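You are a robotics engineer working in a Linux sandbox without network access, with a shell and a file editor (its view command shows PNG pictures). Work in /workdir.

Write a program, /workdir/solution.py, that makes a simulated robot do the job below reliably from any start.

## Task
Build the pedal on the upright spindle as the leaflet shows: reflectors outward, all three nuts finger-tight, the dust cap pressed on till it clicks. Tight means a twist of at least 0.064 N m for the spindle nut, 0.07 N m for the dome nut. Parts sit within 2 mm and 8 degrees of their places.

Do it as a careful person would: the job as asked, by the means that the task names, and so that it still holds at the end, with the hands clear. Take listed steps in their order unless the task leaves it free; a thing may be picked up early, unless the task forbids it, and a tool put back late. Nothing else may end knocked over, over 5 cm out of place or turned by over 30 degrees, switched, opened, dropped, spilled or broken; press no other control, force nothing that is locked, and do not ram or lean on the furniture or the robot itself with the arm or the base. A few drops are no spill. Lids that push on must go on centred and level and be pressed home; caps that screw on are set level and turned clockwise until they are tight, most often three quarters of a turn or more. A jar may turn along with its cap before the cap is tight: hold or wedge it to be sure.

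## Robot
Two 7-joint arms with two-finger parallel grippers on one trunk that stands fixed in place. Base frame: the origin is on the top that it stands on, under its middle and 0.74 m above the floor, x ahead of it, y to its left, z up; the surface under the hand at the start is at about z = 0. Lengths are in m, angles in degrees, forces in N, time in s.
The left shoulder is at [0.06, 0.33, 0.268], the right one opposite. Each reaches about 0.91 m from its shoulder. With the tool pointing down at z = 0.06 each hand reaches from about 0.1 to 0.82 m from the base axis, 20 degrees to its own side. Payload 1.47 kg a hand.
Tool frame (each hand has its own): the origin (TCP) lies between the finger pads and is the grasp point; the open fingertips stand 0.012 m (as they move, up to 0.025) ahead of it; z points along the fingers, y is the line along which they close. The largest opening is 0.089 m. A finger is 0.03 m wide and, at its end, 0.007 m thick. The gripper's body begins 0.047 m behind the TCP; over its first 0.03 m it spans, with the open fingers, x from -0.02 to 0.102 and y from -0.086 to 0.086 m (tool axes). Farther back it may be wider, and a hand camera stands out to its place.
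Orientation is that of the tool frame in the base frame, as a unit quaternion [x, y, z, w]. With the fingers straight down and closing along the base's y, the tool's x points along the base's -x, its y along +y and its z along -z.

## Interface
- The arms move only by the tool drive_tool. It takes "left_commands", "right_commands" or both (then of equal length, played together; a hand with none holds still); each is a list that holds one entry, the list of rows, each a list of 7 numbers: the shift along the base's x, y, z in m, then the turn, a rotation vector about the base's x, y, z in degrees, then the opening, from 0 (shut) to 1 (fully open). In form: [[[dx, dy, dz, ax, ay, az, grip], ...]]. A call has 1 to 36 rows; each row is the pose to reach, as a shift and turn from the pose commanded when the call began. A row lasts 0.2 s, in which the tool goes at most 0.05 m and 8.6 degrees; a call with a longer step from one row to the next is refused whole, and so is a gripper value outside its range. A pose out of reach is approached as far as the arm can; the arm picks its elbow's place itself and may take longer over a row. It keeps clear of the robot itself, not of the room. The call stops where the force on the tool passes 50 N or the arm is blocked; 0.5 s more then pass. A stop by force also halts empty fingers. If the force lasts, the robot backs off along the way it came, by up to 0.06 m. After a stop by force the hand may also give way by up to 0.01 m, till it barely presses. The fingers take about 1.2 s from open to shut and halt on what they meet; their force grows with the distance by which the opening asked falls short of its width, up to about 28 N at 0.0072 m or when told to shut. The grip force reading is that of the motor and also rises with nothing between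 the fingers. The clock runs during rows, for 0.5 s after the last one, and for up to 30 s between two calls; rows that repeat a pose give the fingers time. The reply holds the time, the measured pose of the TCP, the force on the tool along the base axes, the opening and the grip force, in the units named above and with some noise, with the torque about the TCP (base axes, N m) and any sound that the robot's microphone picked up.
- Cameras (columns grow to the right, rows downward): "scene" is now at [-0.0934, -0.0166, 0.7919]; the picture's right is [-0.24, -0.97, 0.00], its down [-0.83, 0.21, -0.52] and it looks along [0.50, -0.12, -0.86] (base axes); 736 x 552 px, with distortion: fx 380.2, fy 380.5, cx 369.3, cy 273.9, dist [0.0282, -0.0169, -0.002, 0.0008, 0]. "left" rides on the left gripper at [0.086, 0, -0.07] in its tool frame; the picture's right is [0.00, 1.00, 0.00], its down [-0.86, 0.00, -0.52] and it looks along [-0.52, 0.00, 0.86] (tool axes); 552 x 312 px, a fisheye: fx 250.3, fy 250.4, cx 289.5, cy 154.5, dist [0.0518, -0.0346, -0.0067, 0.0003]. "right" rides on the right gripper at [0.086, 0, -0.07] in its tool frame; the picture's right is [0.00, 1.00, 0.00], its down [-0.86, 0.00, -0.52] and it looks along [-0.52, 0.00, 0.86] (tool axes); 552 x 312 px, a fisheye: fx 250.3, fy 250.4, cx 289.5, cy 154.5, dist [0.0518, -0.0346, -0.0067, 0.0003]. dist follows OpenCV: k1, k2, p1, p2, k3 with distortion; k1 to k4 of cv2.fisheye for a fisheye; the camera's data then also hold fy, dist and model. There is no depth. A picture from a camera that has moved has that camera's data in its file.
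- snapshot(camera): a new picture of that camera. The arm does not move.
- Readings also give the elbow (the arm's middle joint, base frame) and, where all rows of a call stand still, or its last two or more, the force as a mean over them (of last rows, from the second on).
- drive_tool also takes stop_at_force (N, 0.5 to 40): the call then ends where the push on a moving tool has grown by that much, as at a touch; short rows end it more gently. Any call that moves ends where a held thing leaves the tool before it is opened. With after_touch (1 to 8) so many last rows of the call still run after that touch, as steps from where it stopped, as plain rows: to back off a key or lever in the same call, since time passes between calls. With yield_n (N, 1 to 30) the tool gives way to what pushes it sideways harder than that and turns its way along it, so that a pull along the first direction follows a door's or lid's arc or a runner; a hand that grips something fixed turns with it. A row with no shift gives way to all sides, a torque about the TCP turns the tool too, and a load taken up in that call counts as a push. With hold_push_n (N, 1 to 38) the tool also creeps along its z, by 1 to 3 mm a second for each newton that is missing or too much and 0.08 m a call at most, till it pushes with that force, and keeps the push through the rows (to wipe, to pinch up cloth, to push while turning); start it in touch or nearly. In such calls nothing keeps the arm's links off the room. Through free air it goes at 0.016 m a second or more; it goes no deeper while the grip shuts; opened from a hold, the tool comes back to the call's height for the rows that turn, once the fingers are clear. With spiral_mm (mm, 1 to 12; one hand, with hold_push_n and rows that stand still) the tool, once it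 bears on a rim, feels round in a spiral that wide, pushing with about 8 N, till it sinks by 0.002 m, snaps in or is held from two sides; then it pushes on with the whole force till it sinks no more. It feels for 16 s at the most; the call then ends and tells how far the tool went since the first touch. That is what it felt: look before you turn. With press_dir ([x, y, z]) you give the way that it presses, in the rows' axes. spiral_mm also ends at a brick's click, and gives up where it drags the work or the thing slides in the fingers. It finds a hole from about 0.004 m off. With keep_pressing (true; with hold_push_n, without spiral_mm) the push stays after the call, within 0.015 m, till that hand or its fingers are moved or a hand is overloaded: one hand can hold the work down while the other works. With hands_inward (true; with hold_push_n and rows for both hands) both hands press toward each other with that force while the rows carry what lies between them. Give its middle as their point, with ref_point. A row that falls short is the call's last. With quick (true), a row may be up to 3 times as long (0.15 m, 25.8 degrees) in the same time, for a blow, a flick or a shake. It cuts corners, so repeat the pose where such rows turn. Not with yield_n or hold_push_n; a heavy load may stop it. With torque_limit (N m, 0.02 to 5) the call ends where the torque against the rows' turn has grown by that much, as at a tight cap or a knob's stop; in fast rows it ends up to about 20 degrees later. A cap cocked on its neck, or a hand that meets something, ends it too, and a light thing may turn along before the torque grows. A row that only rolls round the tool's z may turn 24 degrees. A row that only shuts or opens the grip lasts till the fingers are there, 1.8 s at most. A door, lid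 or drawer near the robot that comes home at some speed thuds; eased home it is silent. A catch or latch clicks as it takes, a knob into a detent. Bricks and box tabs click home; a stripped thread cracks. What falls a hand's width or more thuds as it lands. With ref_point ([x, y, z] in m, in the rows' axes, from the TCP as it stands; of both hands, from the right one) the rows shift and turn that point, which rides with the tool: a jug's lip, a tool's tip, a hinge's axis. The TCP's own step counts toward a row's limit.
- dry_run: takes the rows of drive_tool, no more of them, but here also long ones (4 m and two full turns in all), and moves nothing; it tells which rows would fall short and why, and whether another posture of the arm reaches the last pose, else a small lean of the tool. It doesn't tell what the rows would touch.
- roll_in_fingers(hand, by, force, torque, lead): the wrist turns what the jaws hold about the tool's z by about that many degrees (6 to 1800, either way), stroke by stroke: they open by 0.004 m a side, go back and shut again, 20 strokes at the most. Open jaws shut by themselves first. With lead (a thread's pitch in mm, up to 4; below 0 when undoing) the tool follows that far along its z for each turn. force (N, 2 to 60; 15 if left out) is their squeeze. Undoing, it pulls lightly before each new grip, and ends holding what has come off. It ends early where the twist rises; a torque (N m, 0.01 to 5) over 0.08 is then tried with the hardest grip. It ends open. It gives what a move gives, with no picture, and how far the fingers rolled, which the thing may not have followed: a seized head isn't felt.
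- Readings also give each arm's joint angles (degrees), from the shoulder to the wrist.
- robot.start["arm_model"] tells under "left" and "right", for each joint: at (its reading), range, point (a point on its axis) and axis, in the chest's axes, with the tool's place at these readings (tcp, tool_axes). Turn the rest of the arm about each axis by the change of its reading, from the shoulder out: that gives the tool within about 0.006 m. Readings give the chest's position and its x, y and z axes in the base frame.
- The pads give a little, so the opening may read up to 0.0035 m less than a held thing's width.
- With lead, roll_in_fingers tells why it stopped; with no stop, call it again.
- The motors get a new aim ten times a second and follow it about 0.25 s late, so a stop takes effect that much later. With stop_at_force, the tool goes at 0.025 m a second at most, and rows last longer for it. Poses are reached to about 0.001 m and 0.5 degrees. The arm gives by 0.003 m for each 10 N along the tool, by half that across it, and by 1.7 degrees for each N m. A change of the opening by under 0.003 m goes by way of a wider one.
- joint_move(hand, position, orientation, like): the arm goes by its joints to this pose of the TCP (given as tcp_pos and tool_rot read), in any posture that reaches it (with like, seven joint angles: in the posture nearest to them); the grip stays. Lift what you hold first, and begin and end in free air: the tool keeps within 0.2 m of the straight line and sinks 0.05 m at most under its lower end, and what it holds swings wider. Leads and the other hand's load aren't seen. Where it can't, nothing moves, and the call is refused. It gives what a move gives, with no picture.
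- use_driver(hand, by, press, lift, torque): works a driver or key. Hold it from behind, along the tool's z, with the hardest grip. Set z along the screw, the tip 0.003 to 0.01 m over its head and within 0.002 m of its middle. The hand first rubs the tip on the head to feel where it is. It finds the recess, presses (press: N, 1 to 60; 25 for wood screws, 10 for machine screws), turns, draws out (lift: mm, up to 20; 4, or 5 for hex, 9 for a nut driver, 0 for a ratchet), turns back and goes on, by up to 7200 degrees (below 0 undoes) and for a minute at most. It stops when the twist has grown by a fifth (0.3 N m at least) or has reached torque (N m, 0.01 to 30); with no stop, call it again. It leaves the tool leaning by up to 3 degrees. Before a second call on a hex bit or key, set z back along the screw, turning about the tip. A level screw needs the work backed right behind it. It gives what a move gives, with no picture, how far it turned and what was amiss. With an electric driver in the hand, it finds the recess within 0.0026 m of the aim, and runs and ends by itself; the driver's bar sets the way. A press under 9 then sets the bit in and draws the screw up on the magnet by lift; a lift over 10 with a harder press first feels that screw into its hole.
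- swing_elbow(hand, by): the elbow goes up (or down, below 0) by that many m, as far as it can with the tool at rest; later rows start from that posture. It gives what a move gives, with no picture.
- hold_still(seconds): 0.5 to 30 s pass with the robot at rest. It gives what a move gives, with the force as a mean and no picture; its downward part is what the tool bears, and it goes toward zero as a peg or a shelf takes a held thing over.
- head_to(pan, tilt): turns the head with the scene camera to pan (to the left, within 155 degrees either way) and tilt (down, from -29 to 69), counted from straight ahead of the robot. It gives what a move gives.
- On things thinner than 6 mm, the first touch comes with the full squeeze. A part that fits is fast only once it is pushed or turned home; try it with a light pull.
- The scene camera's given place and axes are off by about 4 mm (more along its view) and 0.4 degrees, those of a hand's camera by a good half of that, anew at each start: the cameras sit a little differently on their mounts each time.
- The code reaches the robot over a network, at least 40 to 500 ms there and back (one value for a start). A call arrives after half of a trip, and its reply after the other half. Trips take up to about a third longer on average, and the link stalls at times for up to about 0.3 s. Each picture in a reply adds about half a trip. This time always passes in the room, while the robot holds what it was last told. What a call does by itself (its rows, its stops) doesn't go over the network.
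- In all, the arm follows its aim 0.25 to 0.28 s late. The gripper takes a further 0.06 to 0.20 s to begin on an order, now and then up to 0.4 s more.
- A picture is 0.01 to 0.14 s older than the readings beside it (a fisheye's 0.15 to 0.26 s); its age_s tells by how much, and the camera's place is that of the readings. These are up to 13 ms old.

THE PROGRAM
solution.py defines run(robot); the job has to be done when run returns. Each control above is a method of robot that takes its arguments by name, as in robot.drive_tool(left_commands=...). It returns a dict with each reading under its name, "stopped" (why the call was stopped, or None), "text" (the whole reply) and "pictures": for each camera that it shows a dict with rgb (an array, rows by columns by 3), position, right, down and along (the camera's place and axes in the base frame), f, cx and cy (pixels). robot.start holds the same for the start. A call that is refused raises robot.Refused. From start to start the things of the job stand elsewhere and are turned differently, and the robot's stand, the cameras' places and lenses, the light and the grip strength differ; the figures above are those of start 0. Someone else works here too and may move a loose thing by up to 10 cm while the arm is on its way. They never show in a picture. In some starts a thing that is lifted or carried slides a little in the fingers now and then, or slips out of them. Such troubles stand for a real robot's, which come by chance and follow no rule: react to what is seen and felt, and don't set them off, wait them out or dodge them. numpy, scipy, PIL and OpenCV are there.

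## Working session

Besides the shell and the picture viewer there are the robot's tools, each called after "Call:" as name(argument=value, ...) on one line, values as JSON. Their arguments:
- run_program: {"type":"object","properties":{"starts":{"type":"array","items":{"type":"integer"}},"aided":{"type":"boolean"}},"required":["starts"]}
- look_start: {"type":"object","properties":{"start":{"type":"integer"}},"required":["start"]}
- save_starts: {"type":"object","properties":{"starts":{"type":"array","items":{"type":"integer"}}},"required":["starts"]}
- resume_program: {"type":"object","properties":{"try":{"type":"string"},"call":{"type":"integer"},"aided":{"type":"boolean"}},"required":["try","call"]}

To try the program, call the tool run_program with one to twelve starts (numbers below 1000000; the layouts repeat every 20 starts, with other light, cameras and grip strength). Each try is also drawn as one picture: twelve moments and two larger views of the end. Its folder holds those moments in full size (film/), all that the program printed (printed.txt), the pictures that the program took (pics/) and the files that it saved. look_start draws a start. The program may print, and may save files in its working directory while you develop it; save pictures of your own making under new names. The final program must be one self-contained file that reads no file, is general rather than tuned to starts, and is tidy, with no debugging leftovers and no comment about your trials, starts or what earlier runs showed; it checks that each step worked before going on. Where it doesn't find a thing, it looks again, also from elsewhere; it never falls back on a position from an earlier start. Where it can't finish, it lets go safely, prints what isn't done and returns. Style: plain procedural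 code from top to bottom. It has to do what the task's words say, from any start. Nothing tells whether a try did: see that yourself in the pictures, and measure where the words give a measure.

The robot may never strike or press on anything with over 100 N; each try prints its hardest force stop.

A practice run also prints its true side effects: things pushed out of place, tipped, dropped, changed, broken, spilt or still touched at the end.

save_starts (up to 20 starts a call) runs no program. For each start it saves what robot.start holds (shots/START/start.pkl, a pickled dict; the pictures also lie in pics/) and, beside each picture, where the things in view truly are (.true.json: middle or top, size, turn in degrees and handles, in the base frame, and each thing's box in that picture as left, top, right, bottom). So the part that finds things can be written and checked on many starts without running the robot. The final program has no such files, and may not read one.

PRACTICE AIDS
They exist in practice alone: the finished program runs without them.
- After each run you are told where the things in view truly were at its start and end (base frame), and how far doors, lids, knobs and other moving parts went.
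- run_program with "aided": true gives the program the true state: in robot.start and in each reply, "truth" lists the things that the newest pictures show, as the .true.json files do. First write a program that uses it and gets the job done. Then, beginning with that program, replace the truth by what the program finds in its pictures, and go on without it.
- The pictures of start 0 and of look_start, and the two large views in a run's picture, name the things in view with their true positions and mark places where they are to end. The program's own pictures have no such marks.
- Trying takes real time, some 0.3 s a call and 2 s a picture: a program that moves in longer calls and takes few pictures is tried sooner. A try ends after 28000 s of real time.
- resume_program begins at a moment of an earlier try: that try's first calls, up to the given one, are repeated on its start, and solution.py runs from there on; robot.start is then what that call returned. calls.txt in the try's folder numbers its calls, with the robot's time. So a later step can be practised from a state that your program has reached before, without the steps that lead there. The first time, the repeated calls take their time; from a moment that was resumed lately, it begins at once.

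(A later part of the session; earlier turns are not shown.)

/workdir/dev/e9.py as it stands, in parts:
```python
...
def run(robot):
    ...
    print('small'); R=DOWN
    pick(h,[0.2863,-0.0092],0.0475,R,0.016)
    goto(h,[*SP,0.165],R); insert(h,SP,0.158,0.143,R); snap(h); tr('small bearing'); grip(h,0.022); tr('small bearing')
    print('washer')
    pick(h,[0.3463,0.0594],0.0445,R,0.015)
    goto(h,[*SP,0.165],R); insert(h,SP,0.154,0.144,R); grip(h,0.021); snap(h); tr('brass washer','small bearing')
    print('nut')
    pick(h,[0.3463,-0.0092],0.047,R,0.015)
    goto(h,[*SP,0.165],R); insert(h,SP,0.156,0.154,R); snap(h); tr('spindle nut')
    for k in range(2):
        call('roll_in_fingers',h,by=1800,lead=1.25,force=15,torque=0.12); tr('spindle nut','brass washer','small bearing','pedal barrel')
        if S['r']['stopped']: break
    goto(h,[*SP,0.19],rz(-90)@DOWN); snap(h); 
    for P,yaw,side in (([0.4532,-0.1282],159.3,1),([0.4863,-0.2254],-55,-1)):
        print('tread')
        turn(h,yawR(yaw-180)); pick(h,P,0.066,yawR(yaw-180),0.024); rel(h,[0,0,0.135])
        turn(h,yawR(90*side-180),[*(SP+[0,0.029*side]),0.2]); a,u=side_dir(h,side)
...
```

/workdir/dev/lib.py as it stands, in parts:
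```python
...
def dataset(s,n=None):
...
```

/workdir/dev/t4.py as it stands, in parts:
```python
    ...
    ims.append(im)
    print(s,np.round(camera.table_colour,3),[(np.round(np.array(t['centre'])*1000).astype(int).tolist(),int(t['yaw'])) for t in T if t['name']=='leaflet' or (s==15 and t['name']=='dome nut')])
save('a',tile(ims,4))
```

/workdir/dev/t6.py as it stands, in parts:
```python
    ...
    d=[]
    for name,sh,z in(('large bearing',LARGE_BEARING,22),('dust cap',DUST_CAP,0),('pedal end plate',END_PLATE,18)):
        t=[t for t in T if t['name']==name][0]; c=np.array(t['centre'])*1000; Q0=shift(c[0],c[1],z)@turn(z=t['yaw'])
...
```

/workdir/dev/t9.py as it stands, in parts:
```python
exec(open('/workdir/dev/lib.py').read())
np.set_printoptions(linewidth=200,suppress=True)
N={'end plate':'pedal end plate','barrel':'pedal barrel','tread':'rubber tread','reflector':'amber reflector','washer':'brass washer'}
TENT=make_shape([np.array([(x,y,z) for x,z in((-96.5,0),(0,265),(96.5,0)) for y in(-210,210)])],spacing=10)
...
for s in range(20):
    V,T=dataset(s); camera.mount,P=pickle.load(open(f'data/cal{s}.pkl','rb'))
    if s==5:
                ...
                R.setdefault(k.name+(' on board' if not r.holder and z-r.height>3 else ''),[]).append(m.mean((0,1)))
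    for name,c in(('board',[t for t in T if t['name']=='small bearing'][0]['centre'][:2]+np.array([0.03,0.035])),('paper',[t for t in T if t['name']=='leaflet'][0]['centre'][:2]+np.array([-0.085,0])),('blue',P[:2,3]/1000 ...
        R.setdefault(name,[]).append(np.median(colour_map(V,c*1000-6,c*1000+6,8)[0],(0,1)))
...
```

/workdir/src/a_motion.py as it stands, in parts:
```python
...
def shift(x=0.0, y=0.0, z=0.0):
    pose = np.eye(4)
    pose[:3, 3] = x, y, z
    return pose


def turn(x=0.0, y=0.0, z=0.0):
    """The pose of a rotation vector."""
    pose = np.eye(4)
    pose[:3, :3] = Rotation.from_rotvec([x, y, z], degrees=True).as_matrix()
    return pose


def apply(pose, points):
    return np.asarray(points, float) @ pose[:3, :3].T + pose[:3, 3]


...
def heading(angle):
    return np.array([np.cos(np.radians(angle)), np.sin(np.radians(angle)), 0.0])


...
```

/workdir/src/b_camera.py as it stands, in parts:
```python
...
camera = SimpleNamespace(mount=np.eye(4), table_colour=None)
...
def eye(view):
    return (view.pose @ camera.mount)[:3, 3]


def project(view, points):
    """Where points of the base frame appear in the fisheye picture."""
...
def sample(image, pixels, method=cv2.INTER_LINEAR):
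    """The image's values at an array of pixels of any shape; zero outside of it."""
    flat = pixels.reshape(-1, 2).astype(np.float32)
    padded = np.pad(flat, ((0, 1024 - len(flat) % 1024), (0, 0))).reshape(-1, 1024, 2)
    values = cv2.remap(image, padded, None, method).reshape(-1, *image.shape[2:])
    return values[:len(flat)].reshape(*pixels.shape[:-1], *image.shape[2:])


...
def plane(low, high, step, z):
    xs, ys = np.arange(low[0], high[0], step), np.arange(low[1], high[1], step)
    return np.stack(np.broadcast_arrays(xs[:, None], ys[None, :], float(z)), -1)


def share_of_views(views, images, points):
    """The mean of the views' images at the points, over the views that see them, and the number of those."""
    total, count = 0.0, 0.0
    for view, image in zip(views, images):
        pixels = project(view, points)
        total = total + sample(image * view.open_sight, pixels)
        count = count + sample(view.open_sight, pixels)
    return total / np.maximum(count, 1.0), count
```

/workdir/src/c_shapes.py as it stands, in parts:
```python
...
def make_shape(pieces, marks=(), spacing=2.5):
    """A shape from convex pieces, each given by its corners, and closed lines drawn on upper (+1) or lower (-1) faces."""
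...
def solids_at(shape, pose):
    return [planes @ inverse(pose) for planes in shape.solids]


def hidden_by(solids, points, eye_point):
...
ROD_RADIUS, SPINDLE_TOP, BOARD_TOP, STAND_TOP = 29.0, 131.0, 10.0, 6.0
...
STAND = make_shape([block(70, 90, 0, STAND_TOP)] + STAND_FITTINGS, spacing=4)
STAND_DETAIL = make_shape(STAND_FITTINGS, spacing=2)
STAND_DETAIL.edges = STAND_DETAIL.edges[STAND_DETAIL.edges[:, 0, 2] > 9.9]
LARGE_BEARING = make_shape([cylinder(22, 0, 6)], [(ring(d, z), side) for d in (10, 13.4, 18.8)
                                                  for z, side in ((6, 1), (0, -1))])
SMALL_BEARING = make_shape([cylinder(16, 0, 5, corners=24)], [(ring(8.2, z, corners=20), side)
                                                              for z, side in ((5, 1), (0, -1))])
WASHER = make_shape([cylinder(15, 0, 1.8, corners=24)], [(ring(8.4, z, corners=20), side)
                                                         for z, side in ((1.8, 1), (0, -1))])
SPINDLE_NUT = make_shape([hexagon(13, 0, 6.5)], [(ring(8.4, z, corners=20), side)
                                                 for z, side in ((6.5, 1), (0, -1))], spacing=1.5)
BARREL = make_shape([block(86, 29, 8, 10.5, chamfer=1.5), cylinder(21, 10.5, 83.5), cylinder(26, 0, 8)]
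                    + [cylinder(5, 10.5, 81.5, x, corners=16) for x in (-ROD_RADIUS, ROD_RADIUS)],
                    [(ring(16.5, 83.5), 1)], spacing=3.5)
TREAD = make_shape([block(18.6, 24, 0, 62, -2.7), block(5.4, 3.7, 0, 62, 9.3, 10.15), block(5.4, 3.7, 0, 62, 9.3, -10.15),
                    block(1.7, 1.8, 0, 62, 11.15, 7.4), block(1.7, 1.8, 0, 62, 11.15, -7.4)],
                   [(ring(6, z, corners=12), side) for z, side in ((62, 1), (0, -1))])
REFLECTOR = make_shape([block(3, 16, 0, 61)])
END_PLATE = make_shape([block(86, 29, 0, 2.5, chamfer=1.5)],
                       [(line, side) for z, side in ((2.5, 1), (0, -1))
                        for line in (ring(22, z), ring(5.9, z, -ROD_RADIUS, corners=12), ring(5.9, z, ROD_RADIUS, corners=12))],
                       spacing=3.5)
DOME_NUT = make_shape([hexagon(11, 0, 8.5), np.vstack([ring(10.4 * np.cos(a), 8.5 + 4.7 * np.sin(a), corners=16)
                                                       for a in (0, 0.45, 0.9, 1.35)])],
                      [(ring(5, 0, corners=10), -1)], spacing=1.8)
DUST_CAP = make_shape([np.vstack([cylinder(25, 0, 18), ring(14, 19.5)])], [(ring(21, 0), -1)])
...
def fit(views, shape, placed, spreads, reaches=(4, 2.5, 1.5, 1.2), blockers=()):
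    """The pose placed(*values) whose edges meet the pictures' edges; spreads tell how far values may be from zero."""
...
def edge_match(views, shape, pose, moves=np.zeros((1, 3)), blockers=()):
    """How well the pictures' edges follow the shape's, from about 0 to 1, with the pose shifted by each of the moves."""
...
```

View /workdir/pics/a.png

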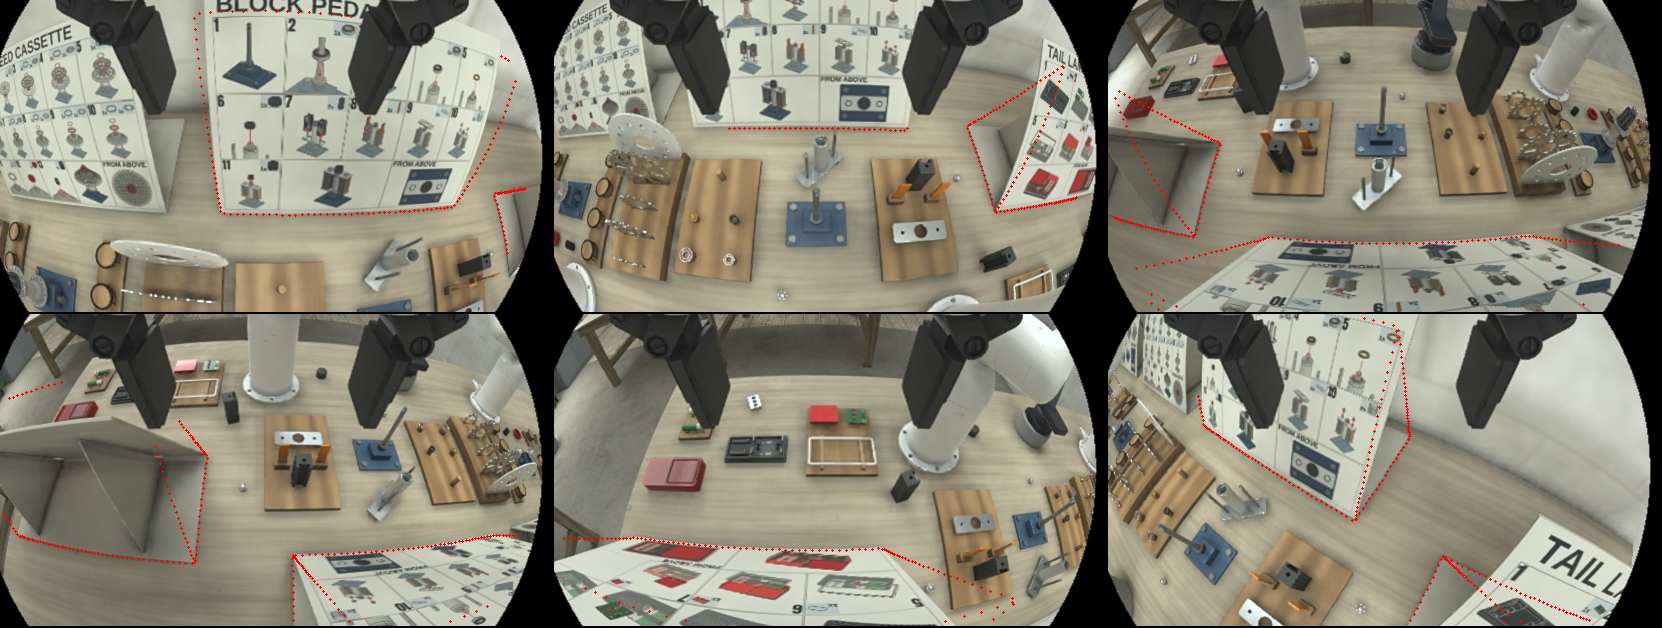

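```bash
cd /workdir; python - <<'E'
s=open('src/c_shapes.py').read()
s=s.replace("LARGE_BEARING = make","LEAFLET = make_shape([np.array([(x, y, z) for x, z in ((0, 0), (134, 265), (193, 0)) for y in (-210, 210)], float)],\n                     spacing=8)\nLEAFLET.edges = LEAFLET.edges[LEAFLET.edges[:, 0, 0] < 0.506 * LEAFLET.edges[:, 0, 2] + 1]\nLARGE_BEARING = make")
open('src/c_shapes.py','w').write(s)
s=open('src/b_camera.py').read()
a=s.index("def share_of_views")
s=s[:a].rstrip()+"\n"
open('src/b_camera.py','w').write(s)
E
cat > src/d_find.py <<'E'


# ---------------------------------------------------------------- the parts

# A tone is what sets a part off from the wood, as weights of lightness, warmth and greenness, and the
# lowest and highest that these three can be on the part.
BLACK = (-1.6, 0, 0), (-2.0, -0.3, -0.03), (-0.3, 0.05, 0.03)
GUNMETAL = (-1.6, 0, 0), (-1.0, -0.2, -0.03), (-0.3, 0.3, 0.03)
STEEL = (0, -6, 0), (-0.45, -0.3, -0.035), (0.5, 0.1, 0.02)
RED_SEAL = (0, 0, -12), (-0.5, -0.1, -0.13), (0.2, 0.3, -0.03)
BRASS = (0, 0, 9), (-0.4, 0.2, 0.04), (0.3, 0.7, 0.2)
AMBER = (0, 2.2, 0), (-0.7, 0.4, -0.03), (0.2, 1.6, 0.2)


def rest(pose, height, footprint, period, holder=None):
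    """One way for a part to rest: its pose on the ground, and the height and size of its section that is looked for.

    period is the turn after which it looks the same (0 if round); holder is the height of its foot on its own holder.
    """
    return SimpleNamespace(pose=pose, height=height, footprint=footprint, period=period, holder=holder)


def lying(length, height, roll=0.0):
    """On its side, with its axis along x."""
    return shift(-length / 2, 0, height) @ turn(y=90) @ turn(z=roll)


def kind(name, shape, tone, rests, count=1):
    return SimpleNamespace(name=name, shape=shape, tone=tone, rests=rests, count=count)


UPRIGHT = np.eye(4)
KINDS = {entry.name: entry for entry in [
    kind("end plate", END_PLATE, STEEL, [rest(UPRIGHT, 2.5, (86, 29), 180, holder=18)]),
    kind("barrel", BARREL, STEEL, [rest(UPRIGHT, 10.5, (86, 29), 180)]),
    kind("tread", TREAD, BLACK, [rest(UPRIGHT, 45, (24, 24), 360), rest(lying(62, 12), 14, (62, 24), 180)], count=2),
    kind("dust cap", DUST_CAP, BLACK, [rest(UPRIGHT, 10, (22, 22), 0)]),
    kind("reflector", REFLECTOR, AMBER, [rest(UPRIGHT, 40, (6, 16), 180, holder=10)], count=2),
    kind("large bearing", LARGE_BEARING, RED_SEAL, [rest(UPRIGHT, 6, (19, 19), 0, holder=22)]),
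    kind("small bearing", SMALL_BEARING, RED_SEAL, [rest(UPRIGHT, 5, (14, 14), 0, holder=22)]),
    kind("washer", WASHER, BRASS, [rest(UPRIGHT, 2, (13, 13), 0, holder=22)]),
    kind("spindle nut", SPINDLE_NUT, GUNMETAL, [rest(UPRIGHT, 5, (13, 13), 60, holder=22)]),
    kind("dome nut", DOME_NUT, STEEL, [rest(UPRIGHT, 8, (10, 10), 60), rest(lying(13, 5.5, 30), 7, (10, 10), 360)], count=2)]}

room = SimpleNamespace(stand=None, leaflets=[], parts=[], views=[])


# ---------------------------------------------------------------- finding things

MAP_STEP = 2.0
MAP_LEVELS = np.array([3, 9, 19, 26, 50])


def leaflet_solids():
    return [planes for pose in room.leaflets for planes in solids_at(LEAFLET, pose)]


def colour_map(views, low, high, z, step=MAP_STEP):
    """The views' middle colour at each spot of a level plane, and the number of views that see the spot."""
    spots = np.float32(plane(low, high, step, z))
    coarse = spots[::4, ::4]
    colours, seen = [], []
    for view in views:
        pixels = project(view, spots)
        blocked = hidden_by(leaflet_solids(), coarse.reshape(-1, 3), eye(view)).reshape(coarse.shape[:2])
        blocked = np.kron(blocked, np.ones((4, 4), bool))[:spots.shape[0], :spots.shape[1]]
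        seen.append((sample(view.open_sight, pixels) > 0.99) & ~blocked)
        colours.append(np.where(seen[-1][..., None], sample(view.colour, pixels), np.inf))
    count = np.sum(seen, 0)
    ordered = np.sort(colours, 0)
    middle = [np.take_along_axis(ordered, rank[None, ..., None], 0)[0] for rank in ((count - 1).clip(0) // 2, count // 2)]
    return np.where(count[..., None] > 0, (middle[0] + middle[1]) / 2, 0).astype(np.float32), count


def is_wood(colour):
    return (colour[..., 0] > -0.6) & (colour[..., 1] > -0.05) & (colour[..., 1] < 0.45) & (np.abs(colour[..., 2]) < 0.04)


def mean_over(image, mask):
    return cv2.filter2D(image, -1, np.float32(mask / mask.sum()))


def turned_axes(reach, step, angle):
    """Coordinates along and across a direction, on a square of cells."""
    x, y = np.mgrid[-int(reach / step):int(reach / step) + 1, -int(reach / step):int(reach / step) + 1] * step
    cosine, sine, _ = heading(angle)
    return x * cosine + y * sine, y * cosine - x * sine


def peaks(responses, spacing, least, most):
    """The cells with the best responses of a stack, and the layer that each is on."""
    best = np.max(responses, 0)
    cells = np.argwhere((best == ndimage.maximum_filter(best, spacing)) & (best > least))
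    cells = cells[np.argsort(-best[tuple(cells.T)])[:most]]
    return [(best[i, j], np.array([i, j]), np.argmax([layer[i, j] for layer in responses])) for i, j in cells]


def likely_spots(colour, usable, tone, footprint, most):
    """Cells and turns at which a rectangle has the tone and stands out from the wood or the stand round it."""
    length, width = footprint
    weights, lowest, highest = map(np.float32, tone)
    strength = colour @ weights
    ground = np.float32(is_wood(colour) | (colour[..., 1] < -0.35))
    turns = np.arange(0, 180, 10) if length != width else [0]
    responses = []
    for angle in turns:
        along, across = turned_axes(np.hypot(length, width) / 2 + 9, MAP_STEP, angle)
        beyond_end, beyond_side = np.abs(along) - length / 2, np.abs(across) - width / 2
        outside = np.maximum(beyond_end, beyond_side)
        band = (outside > 2) & (outside < 8)
        sides = [band & (beyond_end >= beyond_side) & (along * sign > 0) for sign in (-1, 1)]
        sides += [band & (beyond_end < beyond_side) & (across * sign > 0) for sign in (-1, 1)]
        inner = mean_over(colour, outside < 0)
        around = [mean_over(strength, side) for side in sides]
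        contrast = inner @ weights - (np.sum(around, 0) - np.min(around, 0)) / 3
        off_tone = np.maximum(lowest - inner, inner - highest).clip(0) @ np.float32([5, 12, 60])
        responses.append(np.tanh(1.5 * contrast) * np.exp(-off_tone) * (0.15 + mean_over(ground, band)) * usable)
    return [(score, cell * MAP_STEP, turns[layer])
            for score, cell, layer in peaks(responses, max(5, int(width / MAP_STEP)), 0.08, most)]


def nearest_views(views, point, count):
    """The nearest views that have the point in open sight."""
    point = np.array([point], float)
    showing = [view for view in views if sample(view.open_sight, project(view, point))[0] > 0.99
               and not hidden_by(leaflet_solids(), point, eye(view))[0]]
    return sorted(showing, key=lambda view: np.linalg.norm(eye(view) - point))[:count]


def level_moves(reach, step):
    return plane((-reach, -reach), (reach + 0.1, reach + 0.1), step, 0).reshape(-1, 3)


def best_match(views, shape, poses, moves, blockers=()):
    scores = [edge_match(views, shape, pose, moves, blockers) for pose in poses]
    which, move = np.unravel_index(np.argmax(scores), np.shape(scores))
    return scores[which][move], shift(*moves[move]) @ poses[which]


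def find_stand(views, low, high):
    """The blue plate with a spindle on it, or None."""
    colour, count = colour_map(views, low, high, STAND_TOP)
    blue = np.float32((colour[..., 1] < -0.35) & (count > 1))
    turns = np.arange(-90, 90, 5)
    responses = []
    for angle in turns:
        along, across = turned_axes(70, MAP_STEP, angle)
        outside = np.maximum(np.abs(along) - 35, np.abs(across) - 45)
        responses.append(mean_over(blue, outside < 0) - mean_over(blue, (outside > 0) & (outside < 8)))
    found = []
    for _, cell, layer in peaks(responses, 40, 0.3, 3):
        spot = shift(*(low + cell * MAP_STEP))
        found.append(best_match(nearest_views(views, spot[:3, 3], 8), STAND,
                                [spot @ turn(z=turns[layer] + more) for more in (-8, -4, 0, 4, 8)], level_moves(12, 1.5)))
    score, pose = max(found, key=lambda entry: entry[0], default=(0, None))
    return pose if score > 0.13 else None


def calibrate(views, stand):
    """Fits the camera's mount along with the stand, whose heights are known; returns the stand's pose."""
    for shape, reaches in ((STAND, (6, 4, 3, 2)), (STAND_DETAIL, (2, 1.5, 1.2))):
        mount, before = camera.mount, stand

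        def placed(x, y, yaw, *error):
            camera.mount = mount @ shift(*error[:3]) @ turn(*error[3:])
            return shift(x, y) @ before @ turn(z=yaw)

        stand = fit(views, shape, placed, [9, 9, 5, 4, 4, 4, 0.5, 0.5, 0.5], reaches)
    return stand


def find_leaflets(views, low, high):
    """The leaning cards, by the long straight edge where their paper meets the table."""
    step = 4.0
    colour, count = colour_map(views, low, high, 0, step)
    paper = np.float32(np.where(count > 0, (colour[..., 1] < -0.05) & (colour[..., 0] > -0.4), 0.4))
    turns = np.arange(-30, 31, 2)
    responses = []
    for angle in turns:
        behind, along = turned_axes(240, step, angle)
        within, beside = np.abs(along) < 210, (np.abs(along) > 210) & (np.abs(along) < 234)
        responses.append(mean_over(paper, within & (behind > 0) & (behind < 16))
                         - mean_over(paper, within & (behind < 0) & (behind > -16))
                         - 0.3 * mean_over(paper, beside & (behind > 0) & (behind < 16)))
    poses = []
    for _, cell, layer in peaks(responses, (40, 150), 0.35, 4):
        rough = shift(*(low + cell * step)) @ turn(z=turns[layer])
        _, rough = best_match(views, LEAFLET, [rough], plane((-4, -60), (5, 61), 2, 0).reshape(-1, 3) @ rough[:3, :3].T)
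        poses.append(fit(views, LEAFLET, lambda x, y, yaw: rough @ shift(x, y) @ turn(z=yaw), [20, 20, 5], (6, 4, 2)))
    return poses
E
cat > dev/t10.py <<'E'
exec(open('/workdir/dev/lib.py').read())
np.set_printoptions(linewidth=200,suppress=True)
for s in range(int(sys.argv[1]),20,2):
    V,T=dataset(s); t0=time.time(); room.leaflets=[]
    P=find_stand(V[:15],np.array([100,-650]),np.array([560,200])); t1=time.time()
    P=calibrate(V,P); t2=time.time()
    L=find_leaflets(V,np.array([100,-1100]),np.array([800,700]))
    pickle.dump((camera.mount,P,L),open(f'data/cal{s}.pkl','wb'))
    o=[]
    for Q in L:
        c=apply(Q,[96.5,0,0])[:2]; d=[c-np.array(t['centre'][:2])*1000 for t in T if t['name']=='leaflet']; d=min(d,key=np.linalg.norm)
        o.append((np.round(d if np.linalg.norm(d)<100 else c).astype(int).tolist(),round(float(edge_match(V,LEAFLET,Q)[0]),2)))
    print(s,np.round(P[:2,3],1),round(edge_match(V[15:],STAND,P)[0],2),o,np.round(np.diff([t0,t1,t2,time.time()])))
E
export OMP_NUM_THREADS=1 OPENBLAS_NUM_THREADS=1; python dev/t10.py 0 & python dev/t10.py 1; wait
```

```text
0 [ 348.9 -130.1] 0.63 [([632, 412], 0.52), ([5, 0], 0.62), ([2, 0], 0.59)] [2. 2. 2.]
2 [ 297.7 -230.7] 0.63 [([580, 309], 0.59), ([3, -1], 0.62), ([2, -1], 0.53), ([804, -652], 0.28)] [2. 3. 3.]
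4 [ 348.9 -179.9] 0.62 [([633, 361], 0.57), ([4, -1], 0.63), ([2, -1], 0.59)] [4. 3. 3.]
6 [ 297.7 -130.7] 0.63 [([580, 411], 0.62), ([580, 411], 0.62), ([580, 411], 0.62), ([3, -1], 0.65)] [4. 4. 3.]
8 [ 347.5 -130.6] 0.63 [([4, -1], 0.56), ([4, -1], 0.56), ([631, 411], 0.56), ([0, -1], 0.59)] [3. 3. 4.]
10 [247.5 -80.5] 0.66 [([529, 460], 0.61), ([2, -1], 0.57), ([749, -559], 0.3), ([749, -559], 0.3)] [4. 3. 3.]
12 [ 348.8 -179.9] 0.64 [([632, 360], 0.56), ([632, 360], 0.56), ([5, -1], 0.65), ([2, -1], 0.61)] [3. 3. 3.]
14 [347.4 -80.5] 0.61 [([3, -1], 0.66), ([3, -1], 0.66), ([630, 462], 0.56), ([0, 0], 0.57)] [4. 4. 4.]
16 [ 297.4 -129.5] 0.48 [([580, 412], 0.6), ([3, -1], 0.65), ([2, 1], 0.5)] [4. 4. 3.]
18 [ 298.5 -130.2] 0.59 [([581, 411], 0.61), ([581, 411], 0.61), ([3, -1], 0.66), ([3, -1], 0.66)] [4. 4. 3.]
1 [348.3 -78.6] 0.63 [([5, 1], 0.64), ([5, 1], 0.64), ([634, 469], 0.52), ([1, 1], 0.58)] [2. 2. 2.]
3 [ 347.5 -180.2] 0.55 [([631, 360], 0.55), ([631, 360], 0.55), ([3, -1], 0.62), ([0, -2], 0.6)] [2. 3. 3.]
5 [ 248.3 -129.5] 0.64 [([3, 0], 0.63), ([3, 0], 0.63), ([531, 411], 0.6), ([531, 411], 0.6)] [4. 3. 4.]
7 [ 298.2 -130.5] 0.64 [([582, 412], 0.55), ([4, -1], 0.59), ([2, 0], 0.46)] [2. 4. 3.]
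9 [ 348.5 -380.3] 0.63 [([631, 160], 0.64), ([631, 160], 0.64), ([4, -1], 0.7), ([634, 694], 0.58)] [4. 3. 3.]
11 [ 347.1 -130. ] 0.63 [([4, 0], 0.67), ([632, 414], 0.56), ([0, 0], 0.59), ([0, 0], 0.59)] [4. 4. 3.]
13 [ 247.9 -130.9] 0.64 [([2, -2], 0.6), ([2, -2], 0.6), ([530, 410], 0.61), ([2, -2], 0.6)] [3. 4. 4.]
15 [347.4 -80.5] 0.65 [([631, 463], 0.57), ([4, -1], 0.65), ([0, 0], 0.59)] [4. 3. 3.]
17 [ 347.7 -179.6] 0.67 [([4, 0], 0.61), ([631, 361], 0.54), ([1, -1], 0.58), ([1, -1], 0.58)] [4. 3. 4.]
19 [ 347.6 -230.7] 0.68 [([4, -1], 0.62), ([631, 309], 0.57), ([631, 309], 0.57), ([1, -1], 0.66)] [4. 5. 3.]
```

```bash
cd /workdir; ls; ls src dev; wc -l src/*.py; cat src/a_motion.py src/b_camera.py
```

```text
data
dev
pics
runs
shots
solution.py
src
start0
dev:
ba.py
base.py
cal0.npy
cam.py
crop.py
e1.py
e10.py
e2.py
e3.py
e4.py
e5.py
e6.py
e7.py
e8.py
e9.py
fit.py
last.sh
lib.py
m_parts.py
m_stand.py
mont.py
s1.py
stand0.json
standrough.py
t1.py
t10.py
t2.py
t3.py
t4.py
t5.py
t6.py
t7.py
t8.py
t9.py

src:
a_motion.py
b_camera.py
c_shapes.py
d_find.py
  149 src/a_motion.py
  133 src/b_camera.py
  182 src/c_shapes.py
  190 src/d_find.py
  654 total
"""Builds the block pedal on its spindle with the right hand and that hand's camera.

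Lengths are in mm and angles in degrees; they are converted where the robot is called.
A pose is a 4 x 4 matrix in the base frame.
"""
from types import SimpleNamespace

import cv2
import numpy as np
from scipy import ndimage
from scipy.optimize import least_squares
from scipy.spatial import ConvexHull
from scipy.spatial.transform import Rotation

FULL_OPENING = 89.0
ROW_SHIFT, ROW_TURN, ROW_ROLL, MAX_ROWS = 45.0, 8.3, 22.0, 36
UP = np.array([0.0, 0.0, 1.0])

arm = SimpleNamespace(robot=None, reading=None, aim=None, opening=FULL_OPENING, base=None, heard=[])


class Trouble(Exception):
    """A step did not work."""


# ---------------------------------------------------------------- poses

def shift(x=0.0, y=0.0, z=0.0):
    pose = np.eye(4)
    pose[:3, 3] = x, y, z
    return pose


def turn(x=0.0, y=0.0, z=0.0):
    """The pose of a rotation vector."""
    pose = np.eye(4)
    pose[:3, :3] = Rotation.from_rotvec([x, y, z], degrees=True).as_matrix()
    return pose


def apply(pose, points):
    return np.asarray(points, float) @ pose[:3, :3].T + pose[:3, 3]


def inverse(pose):
    return np.linalg.inv(pose)


def wrap(angle, period=360.0):
    return (angle + period / 2) % period - period / 2


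def bearing(vector):
    return np.degrees(np.arctan2(vector[1], vector[0]))


def heading(angle):
    return np.array([np.cos(np.radians(angle)), np.sin(np.radians(angle)), 0.0])


def turn_between(start, end):
    return Rotation.from_matrix(end[:3, :3] @ start[:3, :3].T).as_rotvec(degrees=True)


def hand_pose(point, yaw, lean=0.0):
    """Fingers down with the camera looking along yaw; a lean points the fingers against that way."""
    return shift(*point) @ turn(z=yaw) @ turn(y=180 + lean)


def hand_yaw(pose):
    return bearing(pose[:3, 1]) - 90


# ---------------------------------------------------------------- moving the hand

def measured(hand="right"):
    pose = shift(*np.array(arm.reading[hand + "_tcp_pos"]) * 1000)
    pose[:3, :3] = Rotation.from_quat(arm.reading[hand + "_tool_rot"]).as_matrix()
    return pose


def gap():
    return arm.reading["right_opening"] * 1000


def between(start, end, step=ROW_SHIFT, angle=ROW_TURN):
    """Poses along the straight way from start to end."""
    way, spin = end[:3, 3] - start[:3, 3], turn_between(start, end)
    count = int(max(1, np.ceil(np.linalg.norm(way) / step), np.ceil(np.linalg.norm(spin) / angle)))
    poses = []
    for part in np.arange(1, count + 1) / count:
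        pose = turn(*spin * part) @ start
        pose[:3, 3] = start[:3, 3] + way * part
        poses.append(pose)
    return poses


def rows_for(start, poses, openings):
    return [[*map(float, (pose[:3, 3] - start[:3, 3]) / 1000), *map(float, turn_between(start, pose)),
             float(np.clip(opening / FULL_OPENING, 0, 1))] for pose, opening in zip(poses, openings)]


def drive(poses, openings=None, **options):
    """Plays the poses, one a row; returns why it stopped, or None."""
    openings = [arm.opening] * len(poses) if openings is None else openings
    first = 0
    while first < len(poses):
        last = first + 1
        while (last < min(len(poses), first + MAX_ROWS)
               and np.linalg.norm(turn_between(arm.aim, poses[last])) < 170):
            last += 1
        rows = rows_for(arm.aim, poses[first:last], openings[first:last])
        arm.reading = arm.robot.drive_tool(right_commands=[rows], **options)
        arm.aim, arm.opening, first = poses[last - 1], openings[last - 1], last
        now = measured()
        astray = (np.linalg.norm(now[:3, 3] - arm.aim[:3, 3]) > 6
                  or np.linalg.norm(turn_between(now, arm.aim)) > 3)
        if arm.reading["stopped"] or astray or "hold_push_n" in options:
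            arm.aim = now
        if arm.reading["stopped"]:
            return arm.reading["stopped"]
        if astray and "hold_push_n" not in options:
            return "the hand fell short"
    return None


def wrist_roll_at(pose):
    """The last joint's reading to be expected there, within half a turn of its middle."""
    now = measured()
    swing = wrap(bearing(pose[:3, 3] - arm.base) - bearing(now[:3, 3] - arm.base))
    return wrap(arm.reading["right_joint angles"][6] + swing - hand_yaw(pose) + hand_yaw(now))


def way_across(start, end):
    """Poses from start to end that keep off the arm's own base and within the wrist's range."""
    ends = [pose[:3, 3] - arm.base for pose in (start, end)]
    swing = wrap(bearing(ends[1]) - bearing(ends[0]))
    spin = swing - wrist_roll_at(end) + wrist_roll_at(start)
    leans = [np.degrees(np.arctan2(-pose[:3, 2] @ heading(hand_yaw(pose)), -pose[2, 2])) for pose in (start, end)]
    radii = [np.hypot(*point[:2]) for point in ends]
    length = np.linalg.norm([np.radians(swing) * max(radii), radii[1] - radii[0], ends[1][2] - ends[0][2]])
    count = int(max(1, np.ceil(length / 40), np.ceil(np.hypot(spin, leans[1] - leans[0]) / 8)))
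    poses = []
    for part in np.arange(1, count) / count:
        point = heading(bearing(ends[0]) + swing * part) * (radii[0] + (radii[1] - radii[0]) * part)
        point[2] = ends[0][2] + (ends[1][2] - ends[0][2]) * part
        poses.append(hand_pose(arm.base + point, hand_yaw(start) + spin * part,
                               leans[0] + (leans[1] - leans[0]) * part))
    return poses + between(poses[-1] if poses else start, end)


# ---------------------------------------------------------------- the hand's shape

def tip_length(opening):
    """How far the fingertips stand ahead of the TCP."""
    return 25.0 - 13.0 * (max(opening - 12.0, 0.0) / 77.0) ** 2.2


def hand_boxes(opening):
    """Boxes (x range, y range, z range) round the fingers, knuckles, body and camera, in the tool frame."""
    half, tip = opening / 2, tip_length(opening)
    boxes = []
    for side in (-1, 1):
        boxes += [((-16, 16), (side * half, side * (half + 7)), (tip - 40, tip)),
                  ((-8, 8), (side * half, side * (half + 14)), (tip - 40, tip - 13)),
                  ((-18, 18), (side * half, side * (half + 26)), (tip - 52, tip - 34)),
                  ((-18, 18), (side * half, side * (half * 0.65 + 58)), (-60, tip - 52))]
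    return boxes + [((-38, 38), (-52, 52), (-150, -47)), ((38, 102), (-22, 22), (-110, -55)),
                    ((-62, -38), (-30, 30), (-130, -85))]


def box_points(box, step):
    axes = [np.linspace(low, high, int(abs(high - low) / step) + 2) for low, high in box]
    return np.stack(np.meshgrid(*axes), -1).reshape(-1, 3)


# ---------------------------------------------------------------- the hand's camera

camera = SimpleNamespace(mount=np.eye(4), table_colour=None)


def make_view(picture, tool, opening):
    """A picture with its camera's place as given, and the pose and opening of the hand that took it."""
    pose = shift(*np.array(picture["position"]) * 1000)
    axes = np.array([picture["right"], picture["down"], picture["along"]]).T
    pose[:3, :3] = Rotation.from_matrix(axes).as_matrix()
    rgb = picture["rgb"].astype(np.float32)
    view = SimpleNamespace(rgb=rgb, pose=pose, tool=tool, opening=opening, dist=picture["dist"],
                           focal=np.array([picture["f"], picture["fy"]]),
                           centre=np.array([picture["cx"], picture["cy"]]))
    view.open_sight = open_sight(view)
    view.colour = colour_against_table(view)
    view.light = light_and_tint(view)
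    view.grain = edge_directions(view)
    return view


def eye(view):
    return (view.pose @ camera.mount)[:3, 3]


def project(view, points):
    """Where points of the base frame appear in the fisheye picture."""
    pose = view.pose @ camera.mount
    local = (points - pose[:3, 3]) @ pose[:3, :3]
    off_axis = np.maximum(np.hypot(local[..., 0], local[..., 1]), 1e-9)
    angle = np.minimum(np.arctan2(off_axis, local[..., 2]), 1.3)
    k, square = view.dist, angle * angle
    radius = angle * (1 + square * (k[0] + square * (k[1] + square * (k[2] + square * k[3]))))
    return local[..., :2] * (radius / off_axis)[..., None] * view.focal + view.centre


def sample(image, pixels, method=cv2.INTER_LINEAR):
    """The image's values at an array of pixels of any shape; zero outside of it."""
    flat = pixels.reshape(-1, 2).astype(np.float32)
    padded = np.pad(flat, ((0, 1024 - len(flat) % 1024), (0, 0))).reshape(-1, 1024, 2)
    values = cv2.remap(image, padded, None, method).reshape(-1, *image.shape[2:])
    return values[:len(flat)].reshape(*pixels.shape[:-1], *image.shape[2:])


def open_sight(view):
    """1 for the pixels that show the room, 0 for the lens's rim and the fingers."""
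    mask = np.zeros(view.rgb.shape[:2], np.uint8)
    cv2.circle(mask, tuple(map(int, view.centre)), int(view.focal[0] * 1.06), 1, -1)
    mask[:2] = mask[-2:] = mask[:, :2] = mask[:, -2:] = 0
    fingers = np.zeros_like(mask)
    for box in hand_boxes(view.opening)[:8]:
        outline = cv2.convexHull(np.round(project(view, apply(view.tool, box_points(box, 12)))).astype(np.int32))
        cv2.fillConvexPoly(fingers, outline, 1)
    margin = 3 if camera.mount[:3, 3].any() else 17
    return (mask * (1 - cv2.dilate(fingers, np.ones((margin, margin), np.uint8)))).astype(np.float32)


def colour_against_table(view):
    """Lightness, warmth and greenness of each pixel, as logarithms that are zero on the bare table."""
    red, green, blue = np.log(cv2.GaussianBlur(view.rgb, (0, 0), 0.6) + 4).transpose(2, 0, 1)
    colour = np.stack([green, red - blue, green - (red + blue) / 2], -1)
    lit = colour[(view.open_sight > 0) & (green > 4.3)]
    if camera.table_colour is None:
        return colour
    table = lit[np.abs(lit[:, 1] - camera.table_colour[1]) < 0.05]
    lightness = np.median(table[:, 0]) if len(table) > 5000 else camera.table_colour[0]
    return colour - np.float32([lightness, *camera.table_colour[1:]])


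def learn_table_colour(views):
    """The commonest colour at table height is the table's."""
    spots = plane((100, -600), (450, 100), 5, 0)
    seen = np.vstack([sample(view.colour, project(view, spots))[sample(view.open_sight, project(view, spots)) > 0.99]
                      for view in views])
    counts, edges = np.histogram(seen[:, 1], np.arange(-0.5, 1.5, 0.02))
    commonest = edges[np.argmax(ndimage.gaussian_filter1d(counts, 1))] + 0.01
    camera.table_colour = np.median(seen[np.abs(seen[:, 1] - commonest) < 0.05], axis=0)
    for view in views:
        view.colour = colour_against_table(view)
        view.light = light_and_tint(view)
        view.grain = edge_directions(view)


def light_and_tint(view):
    """Linear brightness, and two tints that are zero on the table whether it is lit or shaded."""
    red, green, blue = ((view.rgb / 150) ** 2.2).transpose(2, 0, 1)
    warmth = 0.25 if camera.table_colour is None else camera.table_colour[1]
    red, blue = red * np.exp(-1.1 * warmth), blue * np.exp(1.1 * warmth)
    channels = [(red + 2 * green + blue) / 4, 1.3 * (red - blue), green - (red + blue) / 2]
    return cv2.GaussianBlur(np.stack(channels, -1).astype(np.float32), (0, 0), 0.5)


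def edge_directions(view):
    """The direction of the edge at each pixel as a doubled angle, of length 1 on a clear edge."""
    smooth = cv2.GaussianBlur(view.light, (0, 0), 0.6)
    gain = 68 / (smooth[..., :1] + 0.02) ** 0.55
    across, down = (cv2.Sobel(smooth, cv2.CV_32F, *order) / 8 * gain for order in ((1, 0), (0, 1)))
    doubled = np.stack([(across ** 2 - down ** 2).sum(-1), (2 * across * down).sum(-1)], -1)
    strength = (across ** 2 + down ** 2).sum(-1, keepdims=True)
    rivals = cv2.GaussianBlur(strength, (0, 0), 1.5)[..., None]
    return 1.5 * doubled / (strength + rivals + 12) * view.open_sight[..., None]


def plane(low, high, step, z):
    xs, ys = np.arange(low[0], high[0], step), np.arange(low[1], high[1], step)
    return np.stack(np.broadcast_arrays(xs[:, None], ys[None, :], float(z)), -1)
```

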